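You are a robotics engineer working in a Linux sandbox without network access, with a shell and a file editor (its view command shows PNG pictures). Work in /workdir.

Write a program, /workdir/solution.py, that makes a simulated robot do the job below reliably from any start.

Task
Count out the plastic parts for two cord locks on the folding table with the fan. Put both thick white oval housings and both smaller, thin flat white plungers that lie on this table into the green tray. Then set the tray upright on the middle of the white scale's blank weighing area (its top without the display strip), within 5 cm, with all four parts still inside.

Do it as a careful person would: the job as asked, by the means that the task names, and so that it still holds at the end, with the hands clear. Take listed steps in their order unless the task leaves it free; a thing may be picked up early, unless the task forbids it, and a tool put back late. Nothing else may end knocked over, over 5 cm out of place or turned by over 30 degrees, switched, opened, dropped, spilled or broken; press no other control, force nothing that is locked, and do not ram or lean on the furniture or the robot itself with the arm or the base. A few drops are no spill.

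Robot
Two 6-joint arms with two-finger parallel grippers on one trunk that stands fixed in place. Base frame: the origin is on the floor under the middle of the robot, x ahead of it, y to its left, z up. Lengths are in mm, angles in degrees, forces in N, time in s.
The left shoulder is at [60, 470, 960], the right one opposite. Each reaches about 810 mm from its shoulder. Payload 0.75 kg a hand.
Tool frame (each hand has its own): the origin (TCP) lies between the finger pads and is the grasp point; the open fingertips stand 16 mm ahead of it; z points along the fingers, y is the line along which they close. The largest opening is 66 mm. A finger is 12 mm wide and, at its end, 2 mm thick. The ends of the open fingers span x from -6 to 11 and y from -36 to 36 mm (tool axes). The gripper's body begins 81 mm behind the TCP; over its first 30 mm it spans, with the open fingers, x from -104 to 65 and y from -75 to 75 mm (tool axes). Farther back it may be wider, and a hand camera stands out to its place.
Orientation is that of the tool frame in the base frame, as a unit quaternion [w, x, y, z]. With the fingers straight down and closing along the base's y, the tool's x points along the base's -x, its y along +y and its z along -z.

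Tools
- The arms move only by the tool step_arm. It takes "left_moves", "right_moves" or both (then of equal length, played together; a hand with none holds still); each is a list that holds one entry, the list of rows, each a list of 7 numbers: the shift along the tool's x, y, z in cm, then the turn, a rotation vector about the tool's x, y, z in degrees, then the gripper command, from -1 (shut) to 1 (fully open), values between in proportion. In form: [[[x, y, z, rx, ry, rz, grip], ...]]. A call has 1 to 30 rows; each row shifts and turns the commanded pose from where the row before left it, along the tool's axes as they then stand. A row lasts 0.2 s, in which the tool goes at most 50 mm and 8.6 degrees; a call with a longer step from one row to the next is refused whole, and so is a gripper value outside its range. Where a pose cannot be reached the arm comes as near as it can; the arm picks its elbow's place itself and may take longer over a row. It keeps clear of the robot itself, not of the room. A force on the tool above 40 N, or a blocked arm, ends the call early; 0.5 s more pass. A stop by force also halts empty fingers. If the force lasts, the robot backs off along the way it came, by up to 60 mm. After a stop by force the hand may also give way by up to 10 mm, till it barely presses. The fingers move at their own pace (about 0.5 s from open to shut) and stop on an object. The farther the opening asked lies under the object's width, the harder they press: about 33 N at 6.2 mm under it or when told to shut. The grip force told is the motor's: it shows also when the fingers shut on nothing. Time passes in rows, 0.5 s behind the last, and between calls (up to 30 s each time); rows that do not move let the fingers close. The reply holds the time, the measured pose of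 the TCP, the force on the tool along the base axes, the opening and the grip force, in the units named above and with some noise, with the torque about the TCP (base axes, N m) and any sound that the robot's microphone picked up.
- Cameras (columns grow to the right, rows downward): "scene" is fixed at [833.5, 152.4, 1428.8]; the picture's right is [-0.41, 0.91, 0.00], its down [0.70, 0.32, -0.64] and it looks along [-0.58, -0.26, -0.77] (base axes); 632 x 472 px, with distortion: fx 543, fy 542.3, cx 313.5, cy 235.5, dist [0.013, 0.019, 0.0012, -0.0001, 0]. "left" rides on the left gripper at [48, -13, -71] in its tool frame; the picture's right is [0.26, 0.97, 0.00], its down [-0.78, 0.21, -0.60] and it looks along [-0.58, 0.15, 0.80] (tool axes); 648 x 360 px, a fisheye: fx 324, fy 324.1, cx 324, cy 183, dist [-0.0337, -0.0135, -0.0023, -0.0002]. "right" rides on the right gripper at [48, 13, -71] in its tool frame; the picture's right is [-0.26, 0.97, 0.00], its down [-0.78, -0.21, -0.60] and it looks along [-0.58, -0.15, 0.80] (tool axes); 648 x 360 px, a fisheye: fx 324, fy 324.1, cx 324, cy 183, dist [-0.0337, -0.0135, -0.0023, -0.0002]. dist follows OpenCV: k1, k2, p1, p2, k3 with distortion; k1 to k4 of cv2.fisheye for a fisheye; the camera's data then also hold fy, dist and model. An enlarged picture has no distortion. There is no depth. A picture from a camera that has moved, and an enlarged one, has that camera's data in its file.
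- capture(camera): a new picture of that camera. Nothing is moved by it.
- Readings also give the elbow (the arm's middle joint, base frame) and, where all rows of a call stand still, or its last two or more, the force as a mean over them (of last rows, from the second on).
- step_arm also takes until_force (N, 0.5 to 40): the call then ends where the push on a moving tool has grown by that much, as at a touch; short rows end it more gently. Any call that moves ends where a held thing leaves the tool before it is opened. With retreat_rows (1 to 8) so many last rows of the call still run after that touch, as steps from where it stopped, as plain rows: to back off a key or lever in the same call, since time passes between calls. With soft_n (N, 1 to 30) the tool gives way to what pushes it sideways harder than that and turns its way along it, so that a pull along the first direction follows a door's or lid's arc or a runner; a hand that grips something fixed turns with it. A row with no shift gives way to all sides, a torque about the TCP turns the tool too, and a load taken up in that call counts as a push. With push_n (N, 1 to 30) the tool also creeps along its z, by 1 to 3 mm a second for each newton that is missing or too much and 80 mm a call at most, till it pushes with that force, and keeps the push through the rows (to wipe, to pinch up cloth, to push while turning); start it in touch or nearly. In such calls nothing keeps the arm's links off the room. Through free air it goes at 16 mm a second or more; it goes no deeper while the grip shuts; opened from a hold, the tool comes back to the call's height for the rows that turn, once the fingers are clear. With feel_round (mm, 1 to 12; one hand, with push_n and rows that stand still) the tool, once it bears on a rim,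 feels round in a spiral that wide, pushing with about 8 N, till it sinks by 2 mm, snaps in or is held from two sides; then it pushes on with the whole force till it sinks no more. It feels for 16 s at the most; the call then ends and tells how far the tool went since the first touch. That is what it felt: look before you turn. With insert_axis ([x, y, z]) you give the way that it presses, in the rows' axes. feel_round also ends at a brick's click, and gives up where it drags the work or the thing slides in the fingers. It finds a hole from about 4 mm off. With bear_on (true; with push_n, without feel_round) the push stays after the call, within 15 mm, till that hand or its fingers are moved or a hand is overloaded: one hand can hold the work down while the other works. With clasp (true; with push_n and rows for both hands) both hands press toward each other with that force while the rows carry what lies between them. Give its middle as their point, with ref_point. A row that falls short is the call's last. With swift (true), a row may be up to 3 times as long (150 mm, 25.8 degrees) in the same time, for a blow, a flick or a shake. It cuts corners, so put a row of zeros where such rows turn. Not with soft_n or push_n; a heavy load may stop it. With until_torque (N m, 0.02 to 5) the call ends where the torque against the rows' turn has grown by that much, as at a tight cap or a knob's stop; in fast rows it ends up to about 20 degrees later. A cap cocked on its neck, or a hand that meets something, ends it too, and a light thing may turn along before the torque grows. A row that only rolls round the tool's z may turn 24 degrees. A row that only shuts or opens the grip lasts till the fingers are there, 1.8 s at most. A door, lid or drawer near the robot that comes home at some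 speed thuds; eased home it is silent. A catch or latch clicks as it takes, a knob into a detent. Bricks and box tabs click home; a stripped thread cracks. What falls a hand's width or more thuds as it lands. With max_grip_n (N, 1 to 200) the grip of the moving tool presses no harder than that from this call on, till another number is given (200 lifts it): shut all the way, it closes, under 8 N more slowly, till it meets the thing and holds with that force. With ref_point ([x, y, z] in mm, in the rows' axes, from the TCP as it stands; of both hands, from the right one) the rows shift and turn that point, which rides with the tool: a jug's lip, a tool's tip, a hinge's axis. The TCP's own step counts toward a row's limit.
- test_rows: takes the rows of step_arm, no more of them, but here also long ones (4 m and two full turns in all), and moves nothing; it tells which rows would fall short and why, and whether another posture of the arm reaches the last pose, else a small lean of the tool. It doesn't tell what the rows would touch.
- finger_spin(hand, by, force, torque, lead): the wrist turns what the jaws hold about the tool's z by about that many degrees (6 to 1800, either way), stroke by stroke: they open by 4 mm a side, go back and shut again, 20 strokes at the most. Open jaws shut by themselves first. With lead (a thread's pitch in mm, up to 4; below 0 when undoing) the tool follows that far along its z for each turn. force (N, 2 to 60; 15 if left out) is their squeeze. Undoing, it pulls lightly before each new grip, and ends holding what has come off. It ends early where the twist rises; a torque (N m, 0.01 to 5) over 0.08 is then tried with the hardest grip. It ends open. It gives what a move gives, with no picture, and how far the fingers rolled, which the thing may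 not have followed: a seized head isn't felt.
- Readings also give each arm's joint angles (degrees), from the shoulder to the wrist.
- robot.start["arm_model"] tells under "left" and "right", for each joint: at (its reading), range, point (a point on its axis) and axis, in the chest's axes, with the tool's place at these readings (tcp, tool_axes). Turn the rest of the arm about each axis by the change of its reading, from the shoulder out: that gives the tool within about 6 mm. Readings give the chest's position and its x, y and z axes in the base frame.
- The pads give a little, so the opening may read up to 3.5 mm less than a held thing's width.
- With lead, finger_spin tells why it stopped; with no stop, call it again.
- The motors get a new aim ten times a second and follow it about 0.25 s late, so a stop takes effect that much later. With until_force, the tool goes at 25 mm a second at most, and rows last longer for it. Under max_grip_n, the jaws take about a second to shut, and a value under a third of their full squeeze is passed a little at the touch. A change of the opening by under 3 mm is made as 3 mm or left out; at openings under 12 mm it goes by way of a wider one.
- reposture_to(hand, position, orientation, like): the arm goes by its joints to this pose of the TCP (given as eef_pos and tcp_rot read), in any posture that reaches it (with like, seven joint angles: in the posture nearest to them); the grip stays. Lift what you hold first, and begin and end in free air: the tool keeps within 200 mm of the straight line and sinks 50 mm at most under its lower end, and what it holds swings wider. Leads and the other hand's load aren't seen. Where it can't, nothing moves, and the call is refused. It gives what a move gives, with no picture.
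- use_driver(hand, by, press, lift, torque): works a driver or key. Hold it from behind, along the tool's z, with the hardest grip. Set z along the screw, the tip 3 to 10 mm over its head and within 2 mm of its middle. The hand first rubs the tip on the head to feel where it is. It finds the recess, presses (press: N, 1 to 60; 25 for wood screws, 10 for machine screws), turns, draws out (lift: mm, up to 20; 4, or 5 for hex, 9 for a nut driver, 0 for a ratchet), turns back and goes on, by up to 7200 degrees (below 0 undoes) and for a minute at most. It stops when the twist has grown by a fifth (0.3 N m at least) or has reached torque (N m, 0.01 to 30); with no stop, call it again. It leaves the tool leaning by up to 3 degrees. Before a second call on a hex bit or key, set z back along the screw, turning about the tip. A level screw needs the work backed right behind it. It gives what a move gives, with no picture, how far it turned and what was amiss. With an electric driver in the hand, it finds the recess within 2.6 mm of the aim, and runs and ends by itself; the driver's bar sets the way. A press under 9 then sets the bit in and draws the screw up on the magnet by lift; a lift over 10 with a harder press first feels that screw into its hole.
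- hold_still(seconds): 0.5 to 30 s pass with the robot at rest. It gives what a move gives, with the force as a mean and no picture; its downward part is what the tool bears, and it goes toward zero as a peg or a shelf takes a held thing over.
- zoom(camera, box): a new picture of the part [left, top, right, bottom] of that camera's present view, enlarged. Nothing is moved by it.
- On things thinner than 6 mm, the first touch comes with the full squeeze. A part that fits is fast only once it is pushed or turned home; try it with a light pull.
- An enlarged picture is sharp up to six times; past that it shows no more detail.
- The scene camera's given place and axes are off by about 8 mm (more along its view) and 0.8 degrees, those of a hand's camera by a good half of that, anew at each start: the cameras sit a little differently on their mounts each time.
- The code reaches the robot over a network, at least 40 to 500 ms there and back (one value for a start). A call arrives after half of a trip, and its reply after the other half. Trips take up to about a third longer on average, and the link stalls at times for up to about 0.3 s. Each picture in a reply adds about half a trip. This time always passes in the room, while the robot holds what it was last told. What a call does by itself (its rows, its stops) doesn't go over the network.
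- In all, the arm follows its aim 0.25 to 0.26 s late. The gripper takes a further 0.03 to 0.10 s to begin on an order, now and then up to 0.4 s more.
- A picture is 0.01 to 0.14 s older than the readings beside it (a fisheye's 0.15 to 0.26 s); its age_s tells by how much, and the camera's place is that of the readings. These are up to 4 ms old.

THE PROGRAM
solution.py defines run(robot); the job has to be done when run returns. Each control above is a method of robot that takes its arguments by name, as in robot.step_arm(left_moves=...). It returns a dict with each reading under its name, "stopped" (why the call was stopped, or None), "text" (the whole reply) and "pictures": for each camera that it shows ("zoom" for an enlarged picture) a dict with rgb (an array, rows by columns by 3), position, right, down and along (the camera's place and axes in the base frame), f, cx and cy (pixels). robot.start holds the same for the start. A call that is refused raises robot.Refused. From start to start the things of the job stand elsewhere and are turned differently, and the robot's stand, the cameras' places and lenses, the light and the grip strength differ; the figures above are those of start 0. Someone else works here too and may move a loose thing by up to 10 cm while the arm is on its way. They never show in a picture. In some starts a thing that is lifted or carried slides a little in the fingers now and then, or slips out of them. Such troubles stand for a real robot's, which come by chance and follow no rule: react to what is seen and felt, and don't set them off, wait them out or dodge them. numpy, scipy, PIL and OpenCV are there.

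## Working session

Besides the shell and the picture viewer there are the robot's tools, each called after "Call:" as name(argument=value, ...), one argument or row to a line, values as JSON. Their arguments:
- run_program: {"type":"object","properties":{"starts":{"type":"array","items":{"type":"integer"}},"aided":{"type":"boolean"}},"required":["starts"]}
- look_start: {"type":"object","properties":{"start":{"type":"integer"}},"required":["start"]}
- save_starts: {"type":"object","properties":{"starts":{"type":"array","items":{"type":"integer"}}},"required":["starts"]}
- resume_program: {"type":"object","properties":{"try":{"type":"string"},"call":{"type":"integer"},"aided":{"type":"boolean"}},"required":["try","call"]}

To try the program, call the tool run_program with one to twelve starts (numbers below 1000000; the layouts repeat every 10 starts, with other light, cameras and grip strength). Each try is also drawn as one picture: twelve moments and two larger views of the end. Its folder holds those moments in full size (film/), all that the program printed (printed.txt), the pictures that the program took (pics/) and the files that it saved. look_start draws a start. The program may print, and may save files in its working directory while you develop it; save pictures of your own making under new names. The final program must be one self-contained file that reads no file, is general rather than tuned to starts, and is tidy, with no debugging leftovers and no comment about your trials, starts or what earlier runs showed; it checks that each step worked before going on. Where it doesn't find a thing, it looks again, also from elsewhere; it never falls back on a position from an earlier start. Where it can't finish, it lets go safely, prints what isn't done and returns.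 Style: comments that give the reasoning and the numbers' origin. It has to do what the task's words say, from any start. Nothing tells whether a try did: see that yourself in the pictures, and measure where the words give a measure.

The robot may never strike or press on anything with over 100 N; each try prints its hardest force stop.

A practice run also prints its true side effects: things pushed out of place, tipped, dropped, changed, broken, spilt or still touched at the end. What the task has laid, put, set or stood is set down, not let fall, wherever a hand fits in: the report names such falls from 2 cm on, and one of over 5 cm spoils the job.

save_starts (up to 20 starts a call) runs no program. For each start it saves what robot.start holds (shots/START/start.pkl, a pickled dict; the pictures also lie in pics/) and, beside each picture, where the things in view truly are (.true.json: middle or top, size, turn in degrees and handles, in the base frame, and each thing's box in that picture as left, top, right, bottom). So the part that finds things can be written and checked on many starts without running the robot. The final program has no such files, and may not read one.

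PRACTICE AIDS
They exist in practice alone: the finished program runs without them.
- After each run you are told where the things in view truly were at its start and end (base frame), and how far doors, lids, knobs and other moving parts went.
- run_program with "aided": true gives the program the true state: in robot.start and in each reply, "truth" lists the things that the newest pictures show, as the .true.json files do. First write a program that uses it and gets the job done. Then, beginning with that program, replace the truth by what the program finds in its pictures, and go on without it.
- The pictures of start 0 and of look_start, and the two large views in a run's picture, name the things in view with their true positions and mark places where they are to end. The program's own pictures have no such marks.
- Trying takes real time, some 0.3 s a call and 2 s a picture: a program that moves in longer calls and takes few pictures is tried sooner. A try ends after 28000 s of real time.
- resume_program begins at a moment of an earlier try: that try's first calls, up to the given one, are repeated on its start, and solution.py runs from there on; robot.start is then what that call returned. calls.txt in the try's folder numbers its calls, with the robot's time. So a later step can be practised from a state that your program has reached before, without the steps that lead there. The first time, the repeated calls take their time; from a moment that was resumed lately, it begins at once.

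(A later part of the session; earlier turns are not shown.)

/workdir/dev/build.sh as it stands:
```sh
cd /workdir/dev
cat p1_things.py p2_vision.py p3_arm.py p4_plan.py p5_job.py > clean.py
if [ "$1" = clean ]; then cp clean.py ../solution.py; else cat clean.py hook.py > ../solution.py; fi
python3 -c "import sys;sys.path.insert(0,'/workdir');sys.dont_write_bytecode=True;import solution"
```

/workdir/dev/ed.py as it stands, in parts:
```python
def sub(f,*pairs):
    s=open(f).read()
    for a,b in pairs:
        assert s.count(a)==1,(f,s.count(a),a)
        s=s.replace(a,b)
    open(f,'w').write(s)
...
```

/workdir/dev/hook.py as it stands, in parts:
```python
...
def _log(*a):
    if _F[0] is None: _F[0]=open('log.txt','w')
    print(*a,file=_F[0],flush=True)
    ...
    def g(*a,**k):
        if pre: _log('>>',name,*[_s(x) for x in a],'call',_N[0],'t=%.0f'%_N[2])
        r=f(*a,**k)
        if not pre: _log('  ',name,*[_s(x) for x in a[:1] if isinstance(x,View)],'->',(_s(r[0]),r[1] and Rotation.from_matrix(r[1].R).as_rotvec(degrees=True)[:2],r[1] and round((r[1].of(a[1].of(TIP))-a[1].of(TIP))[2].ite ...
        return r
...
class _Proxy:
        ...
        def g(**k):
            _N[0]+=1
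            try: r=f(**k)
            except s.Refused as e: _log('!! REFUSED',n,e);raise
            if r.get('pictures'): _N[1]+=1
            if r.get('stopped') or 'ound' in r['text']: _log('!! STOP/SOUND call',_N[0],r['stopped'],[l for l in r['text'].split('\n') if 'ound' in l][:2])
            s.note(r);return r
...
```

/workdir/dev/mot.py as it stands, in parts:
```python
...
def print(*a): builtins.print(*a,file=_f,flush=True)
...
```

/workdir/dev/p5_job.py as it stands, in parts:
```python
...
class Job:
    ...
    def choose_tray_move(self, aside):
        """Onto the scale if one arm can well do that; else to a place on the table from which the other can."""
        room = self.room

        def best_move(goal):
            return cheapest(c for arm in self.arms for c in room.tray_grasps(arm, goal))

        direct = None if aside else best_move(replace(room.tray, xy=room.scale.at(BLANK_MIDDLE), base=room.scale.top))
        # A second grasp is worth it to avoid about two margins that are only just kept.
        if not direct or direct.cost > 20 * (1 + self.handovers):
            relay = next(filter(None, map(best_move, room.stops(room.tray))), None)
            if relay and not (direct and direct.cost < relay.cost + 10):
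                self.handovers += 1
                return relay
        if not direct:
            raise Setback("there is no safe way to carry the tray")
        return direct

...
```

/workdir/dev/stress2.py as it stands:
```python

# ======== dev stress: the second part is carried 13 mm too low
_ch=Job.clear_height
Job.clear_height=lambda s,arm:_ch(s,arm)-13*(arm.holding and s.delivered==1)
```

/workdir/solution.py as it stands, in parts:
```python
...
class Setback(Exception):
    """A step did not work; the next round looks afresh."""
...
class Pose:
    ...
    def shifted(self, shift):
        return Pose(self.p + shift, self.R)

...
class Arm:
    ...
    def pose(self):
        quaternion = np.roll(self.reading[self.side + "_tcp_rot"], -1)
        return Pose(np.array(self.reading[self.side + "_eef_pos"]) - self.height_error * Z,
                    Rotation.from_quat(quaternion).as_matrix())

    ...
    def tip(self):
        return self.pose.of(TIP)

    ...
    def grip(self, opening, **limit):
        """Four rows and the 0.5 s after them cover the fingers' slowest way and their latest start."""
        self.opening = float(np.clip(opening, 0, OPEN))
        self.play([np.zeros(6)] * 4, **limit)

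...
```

```bash
cd /workdir/dev && cat p4_plan.py
```

```text
# -------------------------------------------------------------------------------------- planning

# Choices are ranked by cost. A margin that is just kept costs 10, one that is broken FORBIDDEN.
FORBIDDEN = 100.0
SHOULDER_Y = 470.0    # either shoulder's distance from the robot's middle
MAX_TWIST = 140.0     # the wrist rolls 175 degrees either way, and a tilt takes up some of that
# The least gap and the gap that is ample. Where there is no other way, a finger may graze a light thing.
GAPS = {HOUSING: (-2, 8), PLUNGER: (-2, 8), TRAY: (-3, 14), SCALE: (-1, 12), BUTTON: (3, 15), FAN: (3, 35)}
FINGER_PLAY = 12.0    # opening beyond a part's width: twice the arm's error of 3 mm, on each side
WALL_OPENING = 36.0   # passes the tray's rim with about 12 mm to spare on each side
WALL_DEPTH = 23.0     # how far the fingers reach down the 32 mm wall; they stay above the parts
LEVEL_ROLL = 12.0     # holds the tray level: its wall leans out by 5 degrees, and it droops by 7 in the pads


def margin_cost(gap, least, ample):
    return 10 * ramp(gap, ample, least) ** 2 + (FORBIDDEN + least - gap) * (gap < least)


@dataclass(eq=False)
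class Choice:
    cost: float
    arm: Arm
    pose: Pose
    thing: Thing = None
    span: float = 0.0      # of a part, along the line on which the fingers close
    hold: tuple = ()       # of the tray: the arguments of wall_pose


def cheapest(choices, purpose=None):
    """The best choice that keeps all margins; None if there is none, or a setback if a purpose is named."""
    best = min((c for c in choices if c.cost < FORBIDDEN), key=lambda c: c.cost, default=None)
    if purpose and not best:
        raise Setback("there is no safe way to " + purpose)
    return best


def wall_pose(tray, wall, offset, way, lean):
    """The pose that pinches the wall facing `wall` (own axes), with the camera looking along it one `way`."""
    outward = tray.yaw + wall
    half = (TRAY.width if wall % 180 else TRAY.length) / 2 - TRAY_FLANGE
    rim = tray.xy + half * toward(outward) + offset * toward(outward + 90)
    R = attitude(outward + 90 * way, lean, -way * LEVEL_ROLL)
    return Pose.putting(TIP - WALL_DEPTH * Z, np.append(rim, tray.top), R)


def wall_look(arm, pinch):
    """The pose, turned like the pinch, that sees its place on the rim and most of the tray round it."""
    return Pose.putting(arm.sight(210), pinch.of(TIP - WALL_DEPTH * Z), pinch.R)


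def rest_place(arm):
    """Above the table's near edge on the arm's own side: 100 mm over the bench, out of the other's way."""
    return np.array([265.0, np.copysign(290, arm.shoulder[1]), 950.0])


def rest_pose(arm, watched):
    """At the rest place, with the camera turned to a point of the table."""
    def aim(pose):
        eye = pose.of(arm.sight(0))
        line = np.append(watched, TABLE_Z) - eye
        return (pose.of(arm.sight(1)) - eye) @ line / norm(line)

    return max((Pose(rest_place(arm), attitude(heading, lean))
                for heading in range(-85, 86, 5) for lean in (0, 10, 20)), key=aim)


class Room:
    """Where things are believed to be, and how a hand can move among them."""

    def __init__(self):
        self.tray = self.scale = self.fan = None
        self.posts = []
        self.places = grid(FIELD_MIDDLE, FIELD_HALF + 80, 4)
        self.inland = None   # how far inside the table's edge these places lie
        self.contents = []   # the parts in the tray
        self.nearby = []     # the parts on the table in the last close look
        self.tried = []      # the poses of all grasps so far, and of looks and ways down that failed

    def support(self, xy):
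        """Height under a tray at xy. It begins to ride up where its floor reaches the scale's edge."""
        return TABLE_Z + SCALE.height * ramp(self.scale.beside(xy), TRAY.width / 2 - TRAY_WALL, 0)

    def move_tray(self, tray):
        """Note that the tray has moved, with what lies in it."""
        old, self.tray = self.tray, tray
        self.contents = [replace(part, xy=tray.at(old.own(part.xy)), base=tray.base + TRAY_FLOOR,
                                 yaw=part.yaw + tray.yaw - old.yaw) for part in self.contents]

    def cost(self, arm, pose, opening, ignored=()):
        tilt, twist = arm.tilt_and_twist(pose)
        cost = (2 * margin_cost(MAX_STRETCH - arm.stretch(pose), 0, 45) + margin_cost(MAX_TWIST - abs(twist), 0, 50)
                + abs(twist) / 90 + (norm(tilt) / 18) ** 2)
        # Near a straight wrist the forearm would have to roll over, and the hand lags far behind meanwhile.
        cost += margin_cost(arm.wrist_bend(pose), 12, 25)
        if cost >= FORBIDDEN:
            return cost
        points = pose.of(hand_points(opening))
        button = self.scale and Thing(BUTTON, self.scale.at(TARE_BUTTON))
        for thing in (self.tray, self.scale, button, self.fan, *self.contents, *self.nearby):
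            if thing and thing not in ignored:
                cost += 3 * margin_cost(thing.gap(points), *GAPS[thing.shape])
        if self.posts:
            # They are placed too roughly to forbid anything.
            cost += 30 * ramp(min(post.gap(points) for post in self.posts), 45, -15) ** 2
        if self.fan:
            # The hand also has to come down to the pose, from 60 mm above.
            heads = self.fan.foot + (FAN_HEAD_HEIGHT - np.array([[0], [30], [60]])) * Z
            cost += 3 * margin_cost(norm(points[:, None] - heads).min() - FAN_HEAD_RADIUS, -5, 65)
        cost += margin_cost(np.maximum(points[:, 0] - BENCH_X, points[:, 2] - BENCH_Z).min(), 12, 40)
        # The other hand is at its rest place, within 125 mm of a point 80 mm above its grasp point.
        return cost + margin_cost(norm(points - rest_place(arm) * [1, -1, 1] - 80 * Z).min() - 125, 0, 50)

    def doubt(self, pose):
        """A pose that comes up again has failed before, so it gives way to other good ones."""
        return 8 * sum(norm(pose.p - other.p) < 25 and pose.angle_to(other) < 35 for other in self.tried)

    def route(self, arm, goal):
        """The goal, after a detour point if that is clearer. A load stays low, so a slip does no harm."""
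        start = arm.pose
        middle = arm.between(start, goal, 2)[0]

        def cost(via):
            poses = arm.between(start, via, 5) + arm.between(via, goal, 5)
            costs = [self.cost(arm, pose, max(arm.opening, 25)) for pose in poses]
            if arm.holding and arm.width > 6:
                # A white part that slipped onto the white scale would be hard to find again.
                costs = np.add(costs, [20 * (self.scale.beside(pose.of(TIP)) < 15) for pose in poses])
            return np.mean(costs) + norm(via.p - middle.p) / 50

        detours = itertools.product((0, -60, 60, -120), (0, -80, 80), (0,) if arm.holding else (0, 70))
        return min((middle.shifted(np.array(detour)) for detour in detours), key=cost), goal

    def looks(self, arm, point, distance):
        """Poses from which the camera sees the point between the open fingers, and past tray and scale."""
        radial = bearing(point - arm.shoulder)
        screens = [thing for thing in (self.tray, self.scale) if thing.beside(point) > -20]
        for twist, lean in itertools.product((0, -30, 30, -60, 60, -90, 90), (-10, 0, 10, 20)):
            pose = Pose.putting(arm.sight(distance), point, attitude(radial + twist, lean))
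            line = pose.of(np.linspace(arm.sight(distance - 20), arm.sight(distance - 70), 6))
            hidden = sum(ramp(np.maximum(t.beside(line), line[:, 2] - t.top).min(), 20, -20) for t in screens)
            # The camera looks forward as it is, so leaning back gives the steeper view.
            yield Choice(self.cost(arm, pose, OPEN) + lean / 8 + 40 * hidden + self.doubt(pose), arm, pose)

    def part_grasps(self, arm, part, skews=(0, -10, 10)):
        """Across or along the part. The fingers turn it straight if they come down askew."""
        shape = part.shape
        for quarter, skew, lean in itertools.product(range(4), skews, (-20, -10, 0, 10, 20, 30)):
            span = round(np.abs(toward(90 * quarter + skew)) @ [shape.width, shape.length]
                         - 2 * shape.corner * (np.abs(toward(skew)).sum() - 1))
            pose = Pose.putting(TIP, part.foot, attitude(part.yaw + 90 * quarter + skew, lean))
            # The housing's ends are round, and the plunger has its pin on a long side.
            uneven = quarter % 2 == (shape is HOUSING)
            cost = max(self.cost(arm, pose.shifted(-back * pose.R[:, 2]), span + FINGER_PLAY, [part])
                       for back in (0, 20, 40, 60))
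            # A hand that leans back would have to tip the part to reach into the tray.
            cost += 4 * uneven + (skew / 7) ** 2 + max(-lean, 0) / 8
            yield Choice(cost + self.doubt(pose), arm, pose, part, span)

    def ways_down(self, grasp, point):
        """Poses that bring the held part to the point. It lies flat if the hand leans as it did in the grasp."""
        arm = grasp.arm
        radial, level = bearing(point - arm.shoulder), lean_of(grasp.pose.R)
        for twist, lean in itertools.product((0, -30, 30), (-10, 0, 10, 17, 24, 31)):
            pose = Pose.putting(TIP, point, attitude(radial + twist, lean))
            cost = self.cost(arm, pose, grasp.span + FINGER_PLAY, self.contents)
            yield Choice(cost + ((lean - level) / 11) ** 2 + self.doubt(pose), arm, pose)

    def part_places(self, grasp):
        """Poses that lay the part in the tray: 24 mm or more from its walls, and apart so that all show."""
        for spot in itertools.product((-36, -27, 0, 27, 36), (-22, -14, 0, 14, 22)):
            point = np.append(self.tray.at(spot), self.tray.base + TRAY_FLOOR)
            # The four spots halfway to the corners come first, as they leave most room for the next part.
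            crowding = (margin_cost(-self.tray.beside(point) - TRAY_WALL, 22, 32) + 3 * spot.count(0)
                        + sum(50 * ramp(p.beside(point), 26, 0) ** 2 for p in self.contents))
            for way in self.ways_down(grasp, point):
                yield replace(way, cost=way.cost + crowding)

    def stops(self, thing):
        """Free places where one arm can leave the thing for the other, the easiest for both first."""
        room_needed = thing.shape.length / 2 + 40
        free = self.inland > room_needed
        for other in (self.tray, self.scale, self.fan, *self.nearby):
            if other and other is not thing:
                free &= other.beside(self.places) > room_needed
        places = self.places[::5, ::5][free[::5, ::5]]
        reach = np.hypot(places[:, 0], np.abs(places[:, 1]) + SHOULDER_Y)
        return [replace(thing, xy=xy, base=TABLE_Z) for xy in places[np.argsort(reach)]
                if norm(xy - thing.xy) > 30][:30]

    def tray_grasps(self, arm, goal):
        """Holds on the tray's wall with which the arm can both lift it and set it down as `goal`."""
        for hold in itertools.product((0, 90, 180, 270), (0, -15, 15), (1, -1), (0, -12, 12, -22, 22)):
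            wall, offset, *_ = hold
            # The middle of a long wall gives the tray's weight the shortest lever.
            cost = 3 * (wall % 180 == 0) + abs(offset) / 5
            start, end = wall_pose(self.tray, *hold), wall_pose(goal, *hold)
            cost += (max(self.cost(arm, start, WALL_OPENING, [self.tray, *self.contents]),
                         self.cost(arm, wall_look(arm, start), OPEN, self.contents))
                     + self.cost(arm, end, WALL_OPENING, [self.tray, self.scale, *self.contents]))
            # The two arms' cameras may disagree by 25 mm, so that much reach is kept in hand.
            cost += margin_cost(MAX_STRETCH - max(arm.stretch(start), arm.stretch(end)), 15, 40)
            yield Choice(cost + self.doubt(start), arm, start, goal, hold=hold)
```

```bash
cd /workdir/dev && cat p1_things.py; cat ed.py; cat stress.py
```

```text
"""Put two cord-lock housings and two plungers into the green tray, then set the tray on the scale.

The job runs in rounds. Each round looks into the tray and does the next thing that is missing, so a
part that slipped or a thing that someone moved is met as it is seen. The scene camera only tells
roughly where things are. All aiming is done with the working hand's camera and from close by, where
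the few degrees of error in the arm's readings come to a millimetre or two. Heights are felt.

Lengths are in mm and angles in degrees, in the base frame unless a comment says "tool".
"""
import itertools
from collections import Counter
from copy import copy
from dataclasses import dataclass, replace
from functools import cached_property, lru_cache

import cv2
import numpy as np
from scipy import ndimage
from scipy.optimize import least_squares
from scipy.spatial.transform import Rotation

X, Y, Z = np.eye(3)


class Setback(Exception):
    """A step did not work; the next round looks afresh."""


# ------------------------------------------------------------------------------------ the things

@dataclass(frozen=True)
class Shape:
    """A rounded rectangle with a height. Its length lies along the thing's own x."""
    name: str
    length: float
    width: float
    corner: float
    height: float
    sections: tuple = ((0, 0),)   # depths under the top, each with the outline's inset there


# The things' own measures. The table's height is only a first guess: every grasp feels for it.
TABLE_Z = 700.0
HOUSING = Shape("housing", 24, 16, 7, 8, ((0, 2.2), (1.2, 0.7), (4, 0), (6.8, 0.7)))
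PLUNGER = Shape("plunger", 17.5, 12, 2, 3.5, ((0, 0), (3.2, 0)))
TRAY = Shape("tray", 140, 110, 17, 35, ((0, 0), (3, 0), (17, 5), (25, 6), (33, 7)))
SCALE = Shape("scale", 220, 170, 20, 18, ((0, 2.5),))   # its x points away from the display strip
BUTTON = Shape("tare button", 20, 20, 10, 22)
FAN = Shape("fan", 212, 212, 106, 10)                   # the edge of its round foot
POST = Shape("beaker", 60, 60, 30, 110)                 # a piece of a standing thing such as the beaker
WANTED = {HOUSING: 2, PLUNGER: 2}
HOLE_PITCH, HOLE_RADIUS = 10.0, 2.3           # the two cord holes of either part
PLUNGER_HOLES_OFF_AXIS = 2.2
TRAY_FLOOR = 3.0                              # above its underside
TRAY_FLANGE, TRAY_WALL = 6.0, 9.0             # from the rim's outer edge to the wall's top, and to its foot
BLANK_MIDDLE = (18.0, 0.0)                    # the display strip takes 36 mm of the scale's length
TARE_BUTTON = (-86.0, -55.0)
FAN_HEAD_HEIGHT, FAN_HEAD_RADIUS = 265, 142   # a ball round guard and motor, whichever way they face

# The part of the table's plane that is searched: all that the arms reach, and the fan behind it.
FIELD_MIDDLE, FIELD_HALF = np.array([530.0, -50.0]), np.array([370.0, 550.0])


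def turn(axis, angle):
    return Rotation.from_rotvec(np.asarray(axis) * angle, degrees=True).as_matrix()


def wrap(angle, period=360.0):
    return (angle + period / 2) % period - period / 2


def norm(vectors):
    return np.linalg.norm(vectors, axis=-1)


def bearing(vector):
    return np.degrees(np.arctan2(vector[1], vector[0]))


def toward(angle):
    return np.array([np.cos(np.radians(angle)), np.sin(np.radians(angle))])


def ramp(value, zero, one):
    """0 at `zero`, 1 at `one`, linear in between and level beyond."""
    return np.clip((value - zero) / (one - zero), 0, 1)


@dataclass(eq=False, frozen=True)
class Thing:
    shape: Shape
    xy: np.ndarray
    yaw: float = 0.0
    base: float = TABLE_Z
    score: float = 0.0

    @property
    def top(self):
        return self.base + self.shape.height

    @property
    def foot(self):
        return np.append(self.xy, self.base)

    @cached_property
    def axes(self):
        return np.c_[toward(self.yaw), toward(self.yaw + 90)]

    def at(self, own_xy):
        return self.xy + np.asarray(own_xy) @ self.axes.T

    def own(self, points):
        return (points[..., :2] - self.xy) @ self.axes

    def beside(self, points):
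        """Distance of points from the outline, seen from above; negative inside."""
        shape = self.shape
        q = np.abs(self.own(points)) - [shape.length / 2 - shape.corner, shape.width / 2 - shape.corner]
        return norm(np.maximum(q, 0)) + np.minimum(q.max(-1), 0) - shape.corner

    def gap(self, points):
        """Least distance of a hand's points from the thing.

        The tray counts as hollow only if both fingertips are inside it, or the fingers might shut on its wall.
        """
        beside = self.beside(points)
        if self.shape is TRAY and beside[points[:, 2] < points[:, 2].min() + 1].max() < -TRAY_WALL:
            beside = np.maximum(beside, -TRAY_FLANGE - 1 - beside)
        return np.maximum(beside, points[:, 2] - self.top).min()

    def outlines_from(self, eye, xy):
        """`beside` for each section as it appears from the eye, for points in the plane of the top."""
        slopes = (xy - eye[:2]) / (eye[2] - self.top)
        return np.array([self.beside(xy + depth * slopes) + inset for depth, inset in self.shape.sections])


def sub(f,*pairs):
    s=open(f).read()
    for a,b in pairs:
        assert s.count(a)==1,(f,s.count(a),a)
        s=s.replace(a,b)
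    open(f,'w').write(s)
def block(f,start,end,new):
    s=open(f).read();assert s.count(start)==1,(start,s.count(start))
    i=s.index(start);j=s.index(end,i) if end else len(s)
    open(f,'w').write(s[:i]+new+s[j:])

# ======== dev stress prelude
_run2=_run
def _tight(job,robot):
    """slide the tray up against the nearest part"""
    room=job.room;job.survey();job.look_into_tray()
    robot.capture(camera='scene')
    T=_TR['green parts tray'][0];tt=Thing(TRAY,np.array(T['centre'][:2]),T['yaw'])
    P=[np.array(t['centre'][:2]) for t in _ALL]
    P=[p for p in P if room.scale.beside(p)>50]
    p=min(P,key=tt.beside);d=tt.beside(p)
    n=np.array([tt.beside(p+e)-d for e in np.eye(2)*.01])/.01
    want=(2,6,10)[int(abs(p).sum())%3];shift=n*(d-want);_log('STRESS part',p,'beside',d,'want',want)
    goal=replace(room.tray,xy=room.tray.xy+shift)
    c=cheapest((c for arm in job.arms for c in room.tray_grasps(arm,goal) if toward(room.tray.yaw+c.hold[0])@n<0.4),'x')
    job.rest(job.other(c.arm),room.tray.xy);job.grasp_tray(c.arm,c.hold)
    c.arm.steer(c.arm.pose.shifted(np.append(shift,0)))
    for o in(14,28): c.arm.grip(o)
    c.arm.move(c.arm.pose.shifted(-48*c.arm.pose.R[:,2]),pace=10,settle=0);room.move_tray(goal)
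def _late(job,robot):
    """three parts in, then the tray on the scale"""
    for i in range(8):
        if job.delivered>=3: break
        try: job.next_step()
        except Setback: pass
    for i in range(4):
        job.let_go();job.room.nearby=[];job.look_into_tray()
        if job.tray_in_place(): break
        job.room.nearby=[Thing(HOUSING,np.array(t['centre'][:2])) for t in _ALL if all(norm(xy-t['centre'][:2])>35 for _,xy in job.visits)]
        job.carry_tray()
_ALL=[]
def _run(robot):
    global Job
    _ALL.extend(t for n,ts in _TR.items() if 'cord' in n for t in ts)
    job=Job(robot);late=round(_TR['kitchen scale'][0]['centre'][0]) in (420,)
    try: (_late if late else _tight)(job,robot)
    except Setback as e: print('prelude',e)
    _log('STRESS prelude done',late);print('prelude done; late' if late else 'prelude done; tight')
    J=Job
    class Job(J):
        def __new__(c,r): return job
    _s.__globals__['_JJ']=J
    _run2(robot)
```

```bash
cd /workdir/dev && cat p2_vision.py
```

```text
# ---------------------------------------------------------------------------------------- seeing

def grid(middle, half, step):
    """Points round `middle`, indexed [row along y, column along x]."""
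    nx, ny = np.ceil(np.broadcast_to(half, 2) / step).astype(int)
    return middle + step * np.stack(np.meshgrid(np.arange(-nx, nx + 1), np.arange(-ny, ny + 1)), -1)


def disc(radius):
    return cv2.getStructuringElement(cv2.MORPH_ELLIPSE, (2 * radius + 1, 2 * radius + 1))


def correlate(layer, kernel):
    return cv2.filter2D(layer, -1, kernel.astype(np.float32), borderType=cv2.BORDER_CONSTANT)


class View:
    """One picture with its camera. `shift` corrects the camera's stated place."""

    def __init__(self, picture, shift=0.0):
        self.rgb = cv2.GaussianBlur(np.asarray(picture["rgb"], np.float32), (0, 0), 0.8)
        self.position = np.asarray(picture["position"], float) + shift
        self.axes = np.array([picture["right"], picture["down"], picture["along"]], float).T
        self.focal = np.array([picture["f"], picture.get("fy", picture["f"])])
        self.centre = np.array([picture["cx"], picture["cy"]])
        self.fisheye = picture.get("model") == "fisheye"
        self.dist = picture.get("dist", np.zeros(5))

    def project(self, points):
        """Pixels of points, by OpenCV's lens models; far outside for what lies over 75 degrees off axis."""
        x, y, z = np.moveaxis((points - self.position) @ self.axes, -1, 0)
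        r = np.hypot(x, y) + 1e-9
        angle = np.minimum(np.arctan2(r, z), 1.31)
        if self.fisheye:
            gain = angle * np.polyval([*self.dist[::-1], 1], angle ** 2) / r
            u, v = x * gain, y * gain
        else:
            k1, k2, p1, p2, k3 = self.dist
            x, y = x * np.tan(angle) / r, y * np.tan(angle) / r
            r2 = x * x + y * y
            gain = np.polyval([k3, k2, k1, 1], r2)
            u = x * gain + 2 * p1 * x * y + p2 * (r2 + 2 * x * x)
            v = y * gain + 2 * p2 * x * y + p1 * (r2 + 2 * y * y)
        return np.where((angle < 1.31)[..., None], np.stack([u, v], -1) * self.focal + self.centre, -1e4)

    def from_above(self, layer, xy, z):
        """A layer of the picture laid out on the grid `xy` in the plane at height z; 0 where unseen."""
        pixels = self.project(np.dstack([xy, np.full(xy.shape[:2], z)])).astype(np.float32)
        return cv2.remap(layer.astype(np.float32), pixels, None, cv2.INTER_LINEAR)

    def box_round(self, point, radius):
        """The zoom box that holds a level circle round the point; None if that is out of view."""
        angles = np.radians(np.arange(0, 360, 30))
        pixels = self.project(point + radius * np.c_[np.cos(angles), np.sin(angles), 0 * angles])
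        size = self.rgb.shape[1::-1]
        low, high = np.clip(pixels.min(0), 0, size), np.clip(pixels.max(0), 0, size)
        return [int(v) for v in (*low, *high)] if (high - low).min() >= 16 else None

    def free_of(self, bodies):
        """The pixels that lie inside the lens's circle and beside the convex bodies."""
        free = cv2.circle(np.zeros(self.value.shape, np.uint8), self.centre.astype(int), int(self.focal[0]), 1, -1)
        for body in bodies:
            cv2.fillConvexPoly(free, cv2.convexHull(self.project(body).astype(np.int32)), 0)
        return cv2.erode(free, disc(4), borderValue=0)

    def moved_by(self, motion):
        view = copy(self)
        view.position, view.axes = motion.of(self.position), motion.R @ self.axes
        return view

    # Colours are judged by ratios, and brightness against the picture's own, as exposure and cast vary.

    @cached_property
    def value(self):
        return self.rgb.max(2) + 1

    @cached_property
    def brightness(self):
        return self.value / np.percentile(self.value, 90)

    @cached_property
    def paleness(self):
        """The weakest channel: high for white alone, low for yellow, green and the black robot."""
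        return self.rgb.min(2)

    @cached_property
    def yellowness(self):
        """About 0.5 on the table, 0.2 where it is overexposed, and near 0 on white."""
        return (self.rgb[..., :2].min(2) - self.rgb[..., 2]) / self.value

    @cached_property
    def green(self):
        """Glare turns the tray's rim cyan, so blue may be as strong as green."""
        r, g, b = np.moveaxis(self.rgb, 2, 0) / self.value
        return ramp(g - r, 0.06, 0.16) * ramp(g - b, -0.03, 0.01) * ramp(self.brightness, 0.12, 0.22)

    @cached_property
    def table(self):
        r, g, _ = np.moveaxis(self.rgb, 2, 0) / self.value
        return ramp(self.yellowness, 0.12, 0.2) * ramp(g - r, 0.1, 0.02) * ramp(self.brightness, 0.3, 0.45)

    @cached_property
    def white(self):
        return (ramp(self.yellowness, 0.18, 0.1) * ramp(self.paleness / self.value, 0.58, 0.7)
                * ramp(self.brightness, 0.5, 0.68) * (1 - self.green))

    def colours_of(self, shape):
        """The layer that shows a large thing, and the one that shows what may lie round it."""
        return (self.green, self.table + self.white) if shape is TRAY else (self.white, self.table)

    def whiter_than_ground(self, middle, z):
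        """The blue that a pixel has beyond the share which the ground round `middle` has.

        Yellow and green are both poor in blue, so this holds in glare and in shadow.
        """
        blue, rest = self.rgb[..., 2], self.rgb[..., :2].max(2) + 1
        share, lit = (self.from_above(layer, grid(middle, 28, 1.5), z) for layer in (blue / rest, self.value))
        ground = np.percentile(np.append(share[(lit > 100) & (share < 0.9)], 0), 70)
        ground = np.clip(ground + 0.03, 0.5, 0.85)
        return np.clip((blue - ground * rest) / (1 - ground), 0, blue)


def find_outline(view, guess, half, turning=90, apart_from=None):
    """The tray, the scale or the fan's foot, within `half` of the guessed place and `turning` of its turn.

    The score is about the share of the outline that shows the thing's colour inside and not outside.
    What the black robot hides counts neither way, so a partly hidden thing is still placed rightly.
    """
    shape, best = guess.shape, guess
    reach = np.hypot(shape.length, shape.width) / 2 + shape.height + 15
    # A few degrees of camera error stretch a picture by some per cent, hence the bands' widths.
    for step, band, span in ((6, 18, half), (3, 10, 24), (1.5, shape.length / 25, 6)):
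        xy = grid(best.xy, span + reach, step)
        inner, outer = (view.from_above(layer, xy, best.top) for layer in view.colours_of(shape))
        allowed = ((np.abs(xy - best.xy) <= span) & (np.abs(xy - guess.xy) <= half)).all(-1)
        if apart_from:
            allowed &= apart_from.beside(xy) > shape.width / 3
        # Where only one straight edge shows, a faint pull toward the guess settles the place along it.
        bias = np.where(allowed, -0.01 * norm((xy - guess.xy) / half), -9)
        yaws = guess.yaw + np.arange(-turning, turning + 1, 7.5) if step > 2 else best.yaw + np.arange(-6, 7, 1.5)
        tried = []
        for yaw in yaws if turning else [guess.yaw]:
            d = replace(best, yaw=yaw).outlines_from(view.position, grid(best.xy, reach, step)).min(0)
            edge = -np.sign(d) * ramp(np.abs(d), 0, 0.4 * band) * ramp(np.abs(d), 1.5 * band, 0.6 * band)
            inside, outside, body = (k / k.sum() for k in (edge.clip(0), (-edge).clip(0), d < -band))
            # Both colours have to show, and no table may show through the thing.
            score = (np.sqrt((correlate(inner, inside) * correlate(outer, outside)).clip(0))
                     - 0.5 * correlate(inner, outside) - correlate(outer, 0.5 * inside + body) + bias)
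            i = np.unravel_index(np.argmax(score), score.shape)
            tried.append(replace(guess, xy=xy[i], yaw=yaw, score=float(score[i])))
        best = max(tried, key=lambda thing: thing.score)
    return best


def traded_area(before, after, thing):
    """The area in which the thing's colour and the table's have changed places between two views."""
    xy = grid(thing.xy, thing.shape.length, 2)
    (own, table), (own_now, table_now) = (
        [view.from_above(layer, xy, thing.top) > 0.7 for layer in (view.colours_of(thing.shape)[0], view.table)]
        for view in (before, after))
    # The opening takes away the seams that blur leaves along edges.
    return 4 * ndimage.binary_opening((own & table_now | table & own_now) & (thing.beside(xy) < 40)).sum()


def face_scale(view, scale):
    """The scale with its x pointing away from the display, or None if the dark tare button isn't seen."""
    xy = grid(scale.xy, 140, 1.5)
    pale = view.from_above(view.paleness, xy, scale.top)
    # The button is 19 mm across and has white all round it, which a fingertip in front of the scale has not.
    around = cv2.erode(pale, disc(12) - np.pad(disc(10), 2))
    spots = (around - correlate(pale, disc(5) / disc(5).sum())) / (pale.max() + 1)
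    ways = [scale, replace(scale, yaw=scale.yaw + 180)]
    darkness = [spots[norm(xy - way.at(TARE_BUTTON)) < 12].max() for way in ways]
    return ways[int(np.argmax(darkness))] if max(darkness) > max(0.15, 2 * min(darkness)) else None


def find_table(views, xy):
    """How far inside the table's edge each point of a 4 mm grid lies; small things on it count as table."""
    bare = np.any([view.from_above(view.table * (view.yellowness > 0.3), xy, TABLE_Z) > 0.5 for view in views], 0)
    top = ndimage.binary_fill_holes(cv2.morphologyEx(bare.astype(np.uint8), cv2.MORPH_CLOSE, disc(15)))
    return 4 * ndimage.distance_transform_edt(top)


def find_posts(views, xy, open_table):
    """Where white things stand up from the open table.

    From its foot to 90 mm up such a place looks white in some steep view (in a flat one the table's own
    glare would too), and no view shows the table through it.
    """
    standing, empty = np.zeros((2, *xy.shape[:2]), bool)
    for view in views:
        whitish = (view.paleness > 0.55 * view.value) & (view.brightness > 0.4) & (view.yellowness < 0.22)
        whitish = ndimage.binary_fill_holes(whitish & (view.green < 0.5))
        column = np.all([view.from_above(whitish, xy, TABLE_Z + h) > 0.5 for h in (20, 45, 70, 90)], 0)
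        standing |= ndimage.binary_erosion(column, disc(2)) & (norm(xy - view.position[:2]) < 300)
        empty |= ndimage.binary_erosion(view.from_above(view.table, xy, TABLE_Z + 50) > 0.5, disc(2))
    places = xy[standing & open_table & ~empty]
    return [Thing(POST, place) for place in 20.0 * np.unique(np.round(places / 20), axis=0)]


def find_specks(view):
    """Pale spots of about a part's size with table round them, likeliest first."""
    xy = grid(FIELD_MIDDLE, FIELD_HALF, 2)
    pale, table, bright = (view.from_above(layer, xy, TABLE_Z + 4)
                           for layer in (view.paleness, view.table, view.brightness))
    # The top hat keeps what is under 40 mm across, so a part stands out even against the scale's edge.
    raised = cv2.morphologyEx(pale, cv2.MORPH_TOPHAT, disc(10))
    mask = (raised > np.maximum(30, 0.45 * cv2.dilate(raised, disc(6)))) & (bright > 0.4)
    labels, _ = ndimage.label(cv2.morphologyEx(mask.astype(np.uint8), cv2.MORPH_CLOSE, disc(1)))
    specks = []
    for number, cut in enumerate(ndimage.find_objects(labels), 1):
        extent = 2 * max(c.stop - c.start for c in cut)
        cut = tuple(slice(max(c.start - 7, 0), c.stop + 7) for c in cut)
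        blob = (labels[cut] == number).astype(np.uint8)
        area = 4 * blob.sum()
        # From half a plunger up to three parts that touch.
        if 70 <= area <= 1500 and extent <= 80:
            on_table = table[cut][cv2.dilate(blob, disc(6)) > cv2.dilate(blob, disc(2))].mean()
            if on_table > 0.35:
                likeness = on_table * min(area, 250) * raised[cut][blob > 0].mean()
                specks.append((likeness, xy[cut][blob > 0].mean(0)))
    return [place for _, place in sorted(specks, key=lambda speck: -speck[0])]


def part_template(part, eye, step):
    """A part's whiteness from the eye, drawn in the plane of its top, and the mask of what is compared."""
    xy = grid(part.xy, 20, step)
    outlines = part.outlines_from(eye, xy)
    # The lower half lies in shade.
    whole, lit = outlines.min(0), outlines[:len(outlines) // 2].min(0)
    picture = 0.5 * ramp(whole, 0.5, -0.5) + 0.5 * ramp(lit, 0.5, -0.5)
    for side in (-0.5, 0.5):
        hole = part.at([side * HOLE_PITCH, PLUNGER_HOLES_OFF_AXIS * (part.shape is PLUNGER)])
        picture -= 0.7 * ramp(norm(xy - hole) - HOLE_RADIUS, 0.5, -0.5)
    return picture, (whole < 2.0).astype(float)


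def find_parts(view, middle, half, base=TABLE_Z, least=0.68):
    """The parts within `half` of `middle`, best first, by normalised correlation with their pictures."""
    step, white = 0.5, view.whiter_than_ground(middle, base)

    def match(shape, xy, yaws):
        pale = view.from_above(white, xy, base + shape.height) - 100
        scores = []
        for yaw in yaws:
            picture, mask = part_template(Thing(shape, middle, yaw, base), view.position, step)
            mask /= mask.sum()
            picture -= (picture * mask).sum()
            # The added 10 grey levels of spread keep grain on an even ground from matching.
            spread = correlate(pale * pale, mask) - correlate(pale, mask) ** 2 + 10 ** 2
            scores.append(correlate(pale, picture * mask) / np.sqrt(spread * (picture ** 2 * mask).sum()))
        return np.max(scores, 0), yaws[np.argmax(scores, 0)]

    candidates = []
    xy = grid(middle, half + 16, step)
    for shape, period in ((HOUSING, 180), (PLUNGER, 360)):
        score, yaw = match(shape, xy, np.arange(0, period, 15.0))
        peaks = (score == ndimage.maximum_filter(score, 13)) & (score > least - 0.1)
        for i in zip(*np.nonzero(peaks & (np.abs(xy - middle) <= half).all(-1))):
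            near = grid(xy[i], 22, step)
            fine, fine_yaw = match(shape, near, yaw[i] + np.arange(-10, 11, 2.0))
            j = np.unravel_index(np.argmax(fine * (norm(near - xy[i]) <= 2)), fine.shape)
            candidates.append(Thing(shape, near[j], fine_yaw[j], base, float(fine[j])))
    parts = []
    for part in sorted(candidates, key=lambda thing: -thing.score):
        if part.score > least and all(other.beside(part.xy) > 4 for other in parts):
            parts.append(part)
    return parts
```

```bash
cd /workdir/dev && python3 - <<'E'
from ed import *
sub('p4_plan.py',
('''    def stops(self, thing):
        """Free places where one arm can leave the thing for the other, the easiest for both first."""
        room_needed = thing.shape.length / 2 + 40
''','''    def stops(self, thing, spare=40):
        """Free places where one arm can leave the thing for the other, the easiest for both first."""
        room_needed = thing.shape.length / 2 + spare
'''))
sub('p5_job.py',
('''            relay = next(filter(None, map(best_move, room.stops(room.tray))), None)
''','''            # If a roomy place has not helped, a tighter one is tried; the tray's corners need 12 mm.
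            stops = room.stops(room.tray, spare=max(40 - 12 * self.handovers, 16))
            relay = next(filter(None, map(best_move, stops)), None)
'''))
E
sh build.sh clean; python3 mock.py 20 21 1 v
cat > stress3.py <<'E'

# ======== dev test: the hand lets the tray go once on its way, to exercise the recovery
_st3=Arm.steer;_once=[1]
def _steer3(s,*g,**k):
    if s.holding and s.width<6 and _once[0]:
        _once[0]=0;f=(0.1,0.35,0.55,0.75)[int(abs(s.tip[0])*10)%4]
        _st3(s,s.pose.shifted(f*(g[-1].p-s.pose.p)))
        _log('!! TEST lets the tray go at',f);print('test: tray let go at',f)
        s.grip(30);s.grip(0);raise Setback('test: tray gone')
    return _st3(s,*g,**k)
Arm.steer=_steer3
E
sh build.sh; cat stress2.py stress3.py >> ../solution.py; cd ..; python3 -B -c "import solution"
```

```text
(20, 1) ok=True scale [520. 140.] tray [ 482. -126.] end calls 294 off 2 ['moved scale [532.  65.] at call 44'] {} out[] {} 14s
1 of 1 {'fan': 49, 'beaker': 159, 'bottle': 257, 'bench': 39, 'hand': 74}
```

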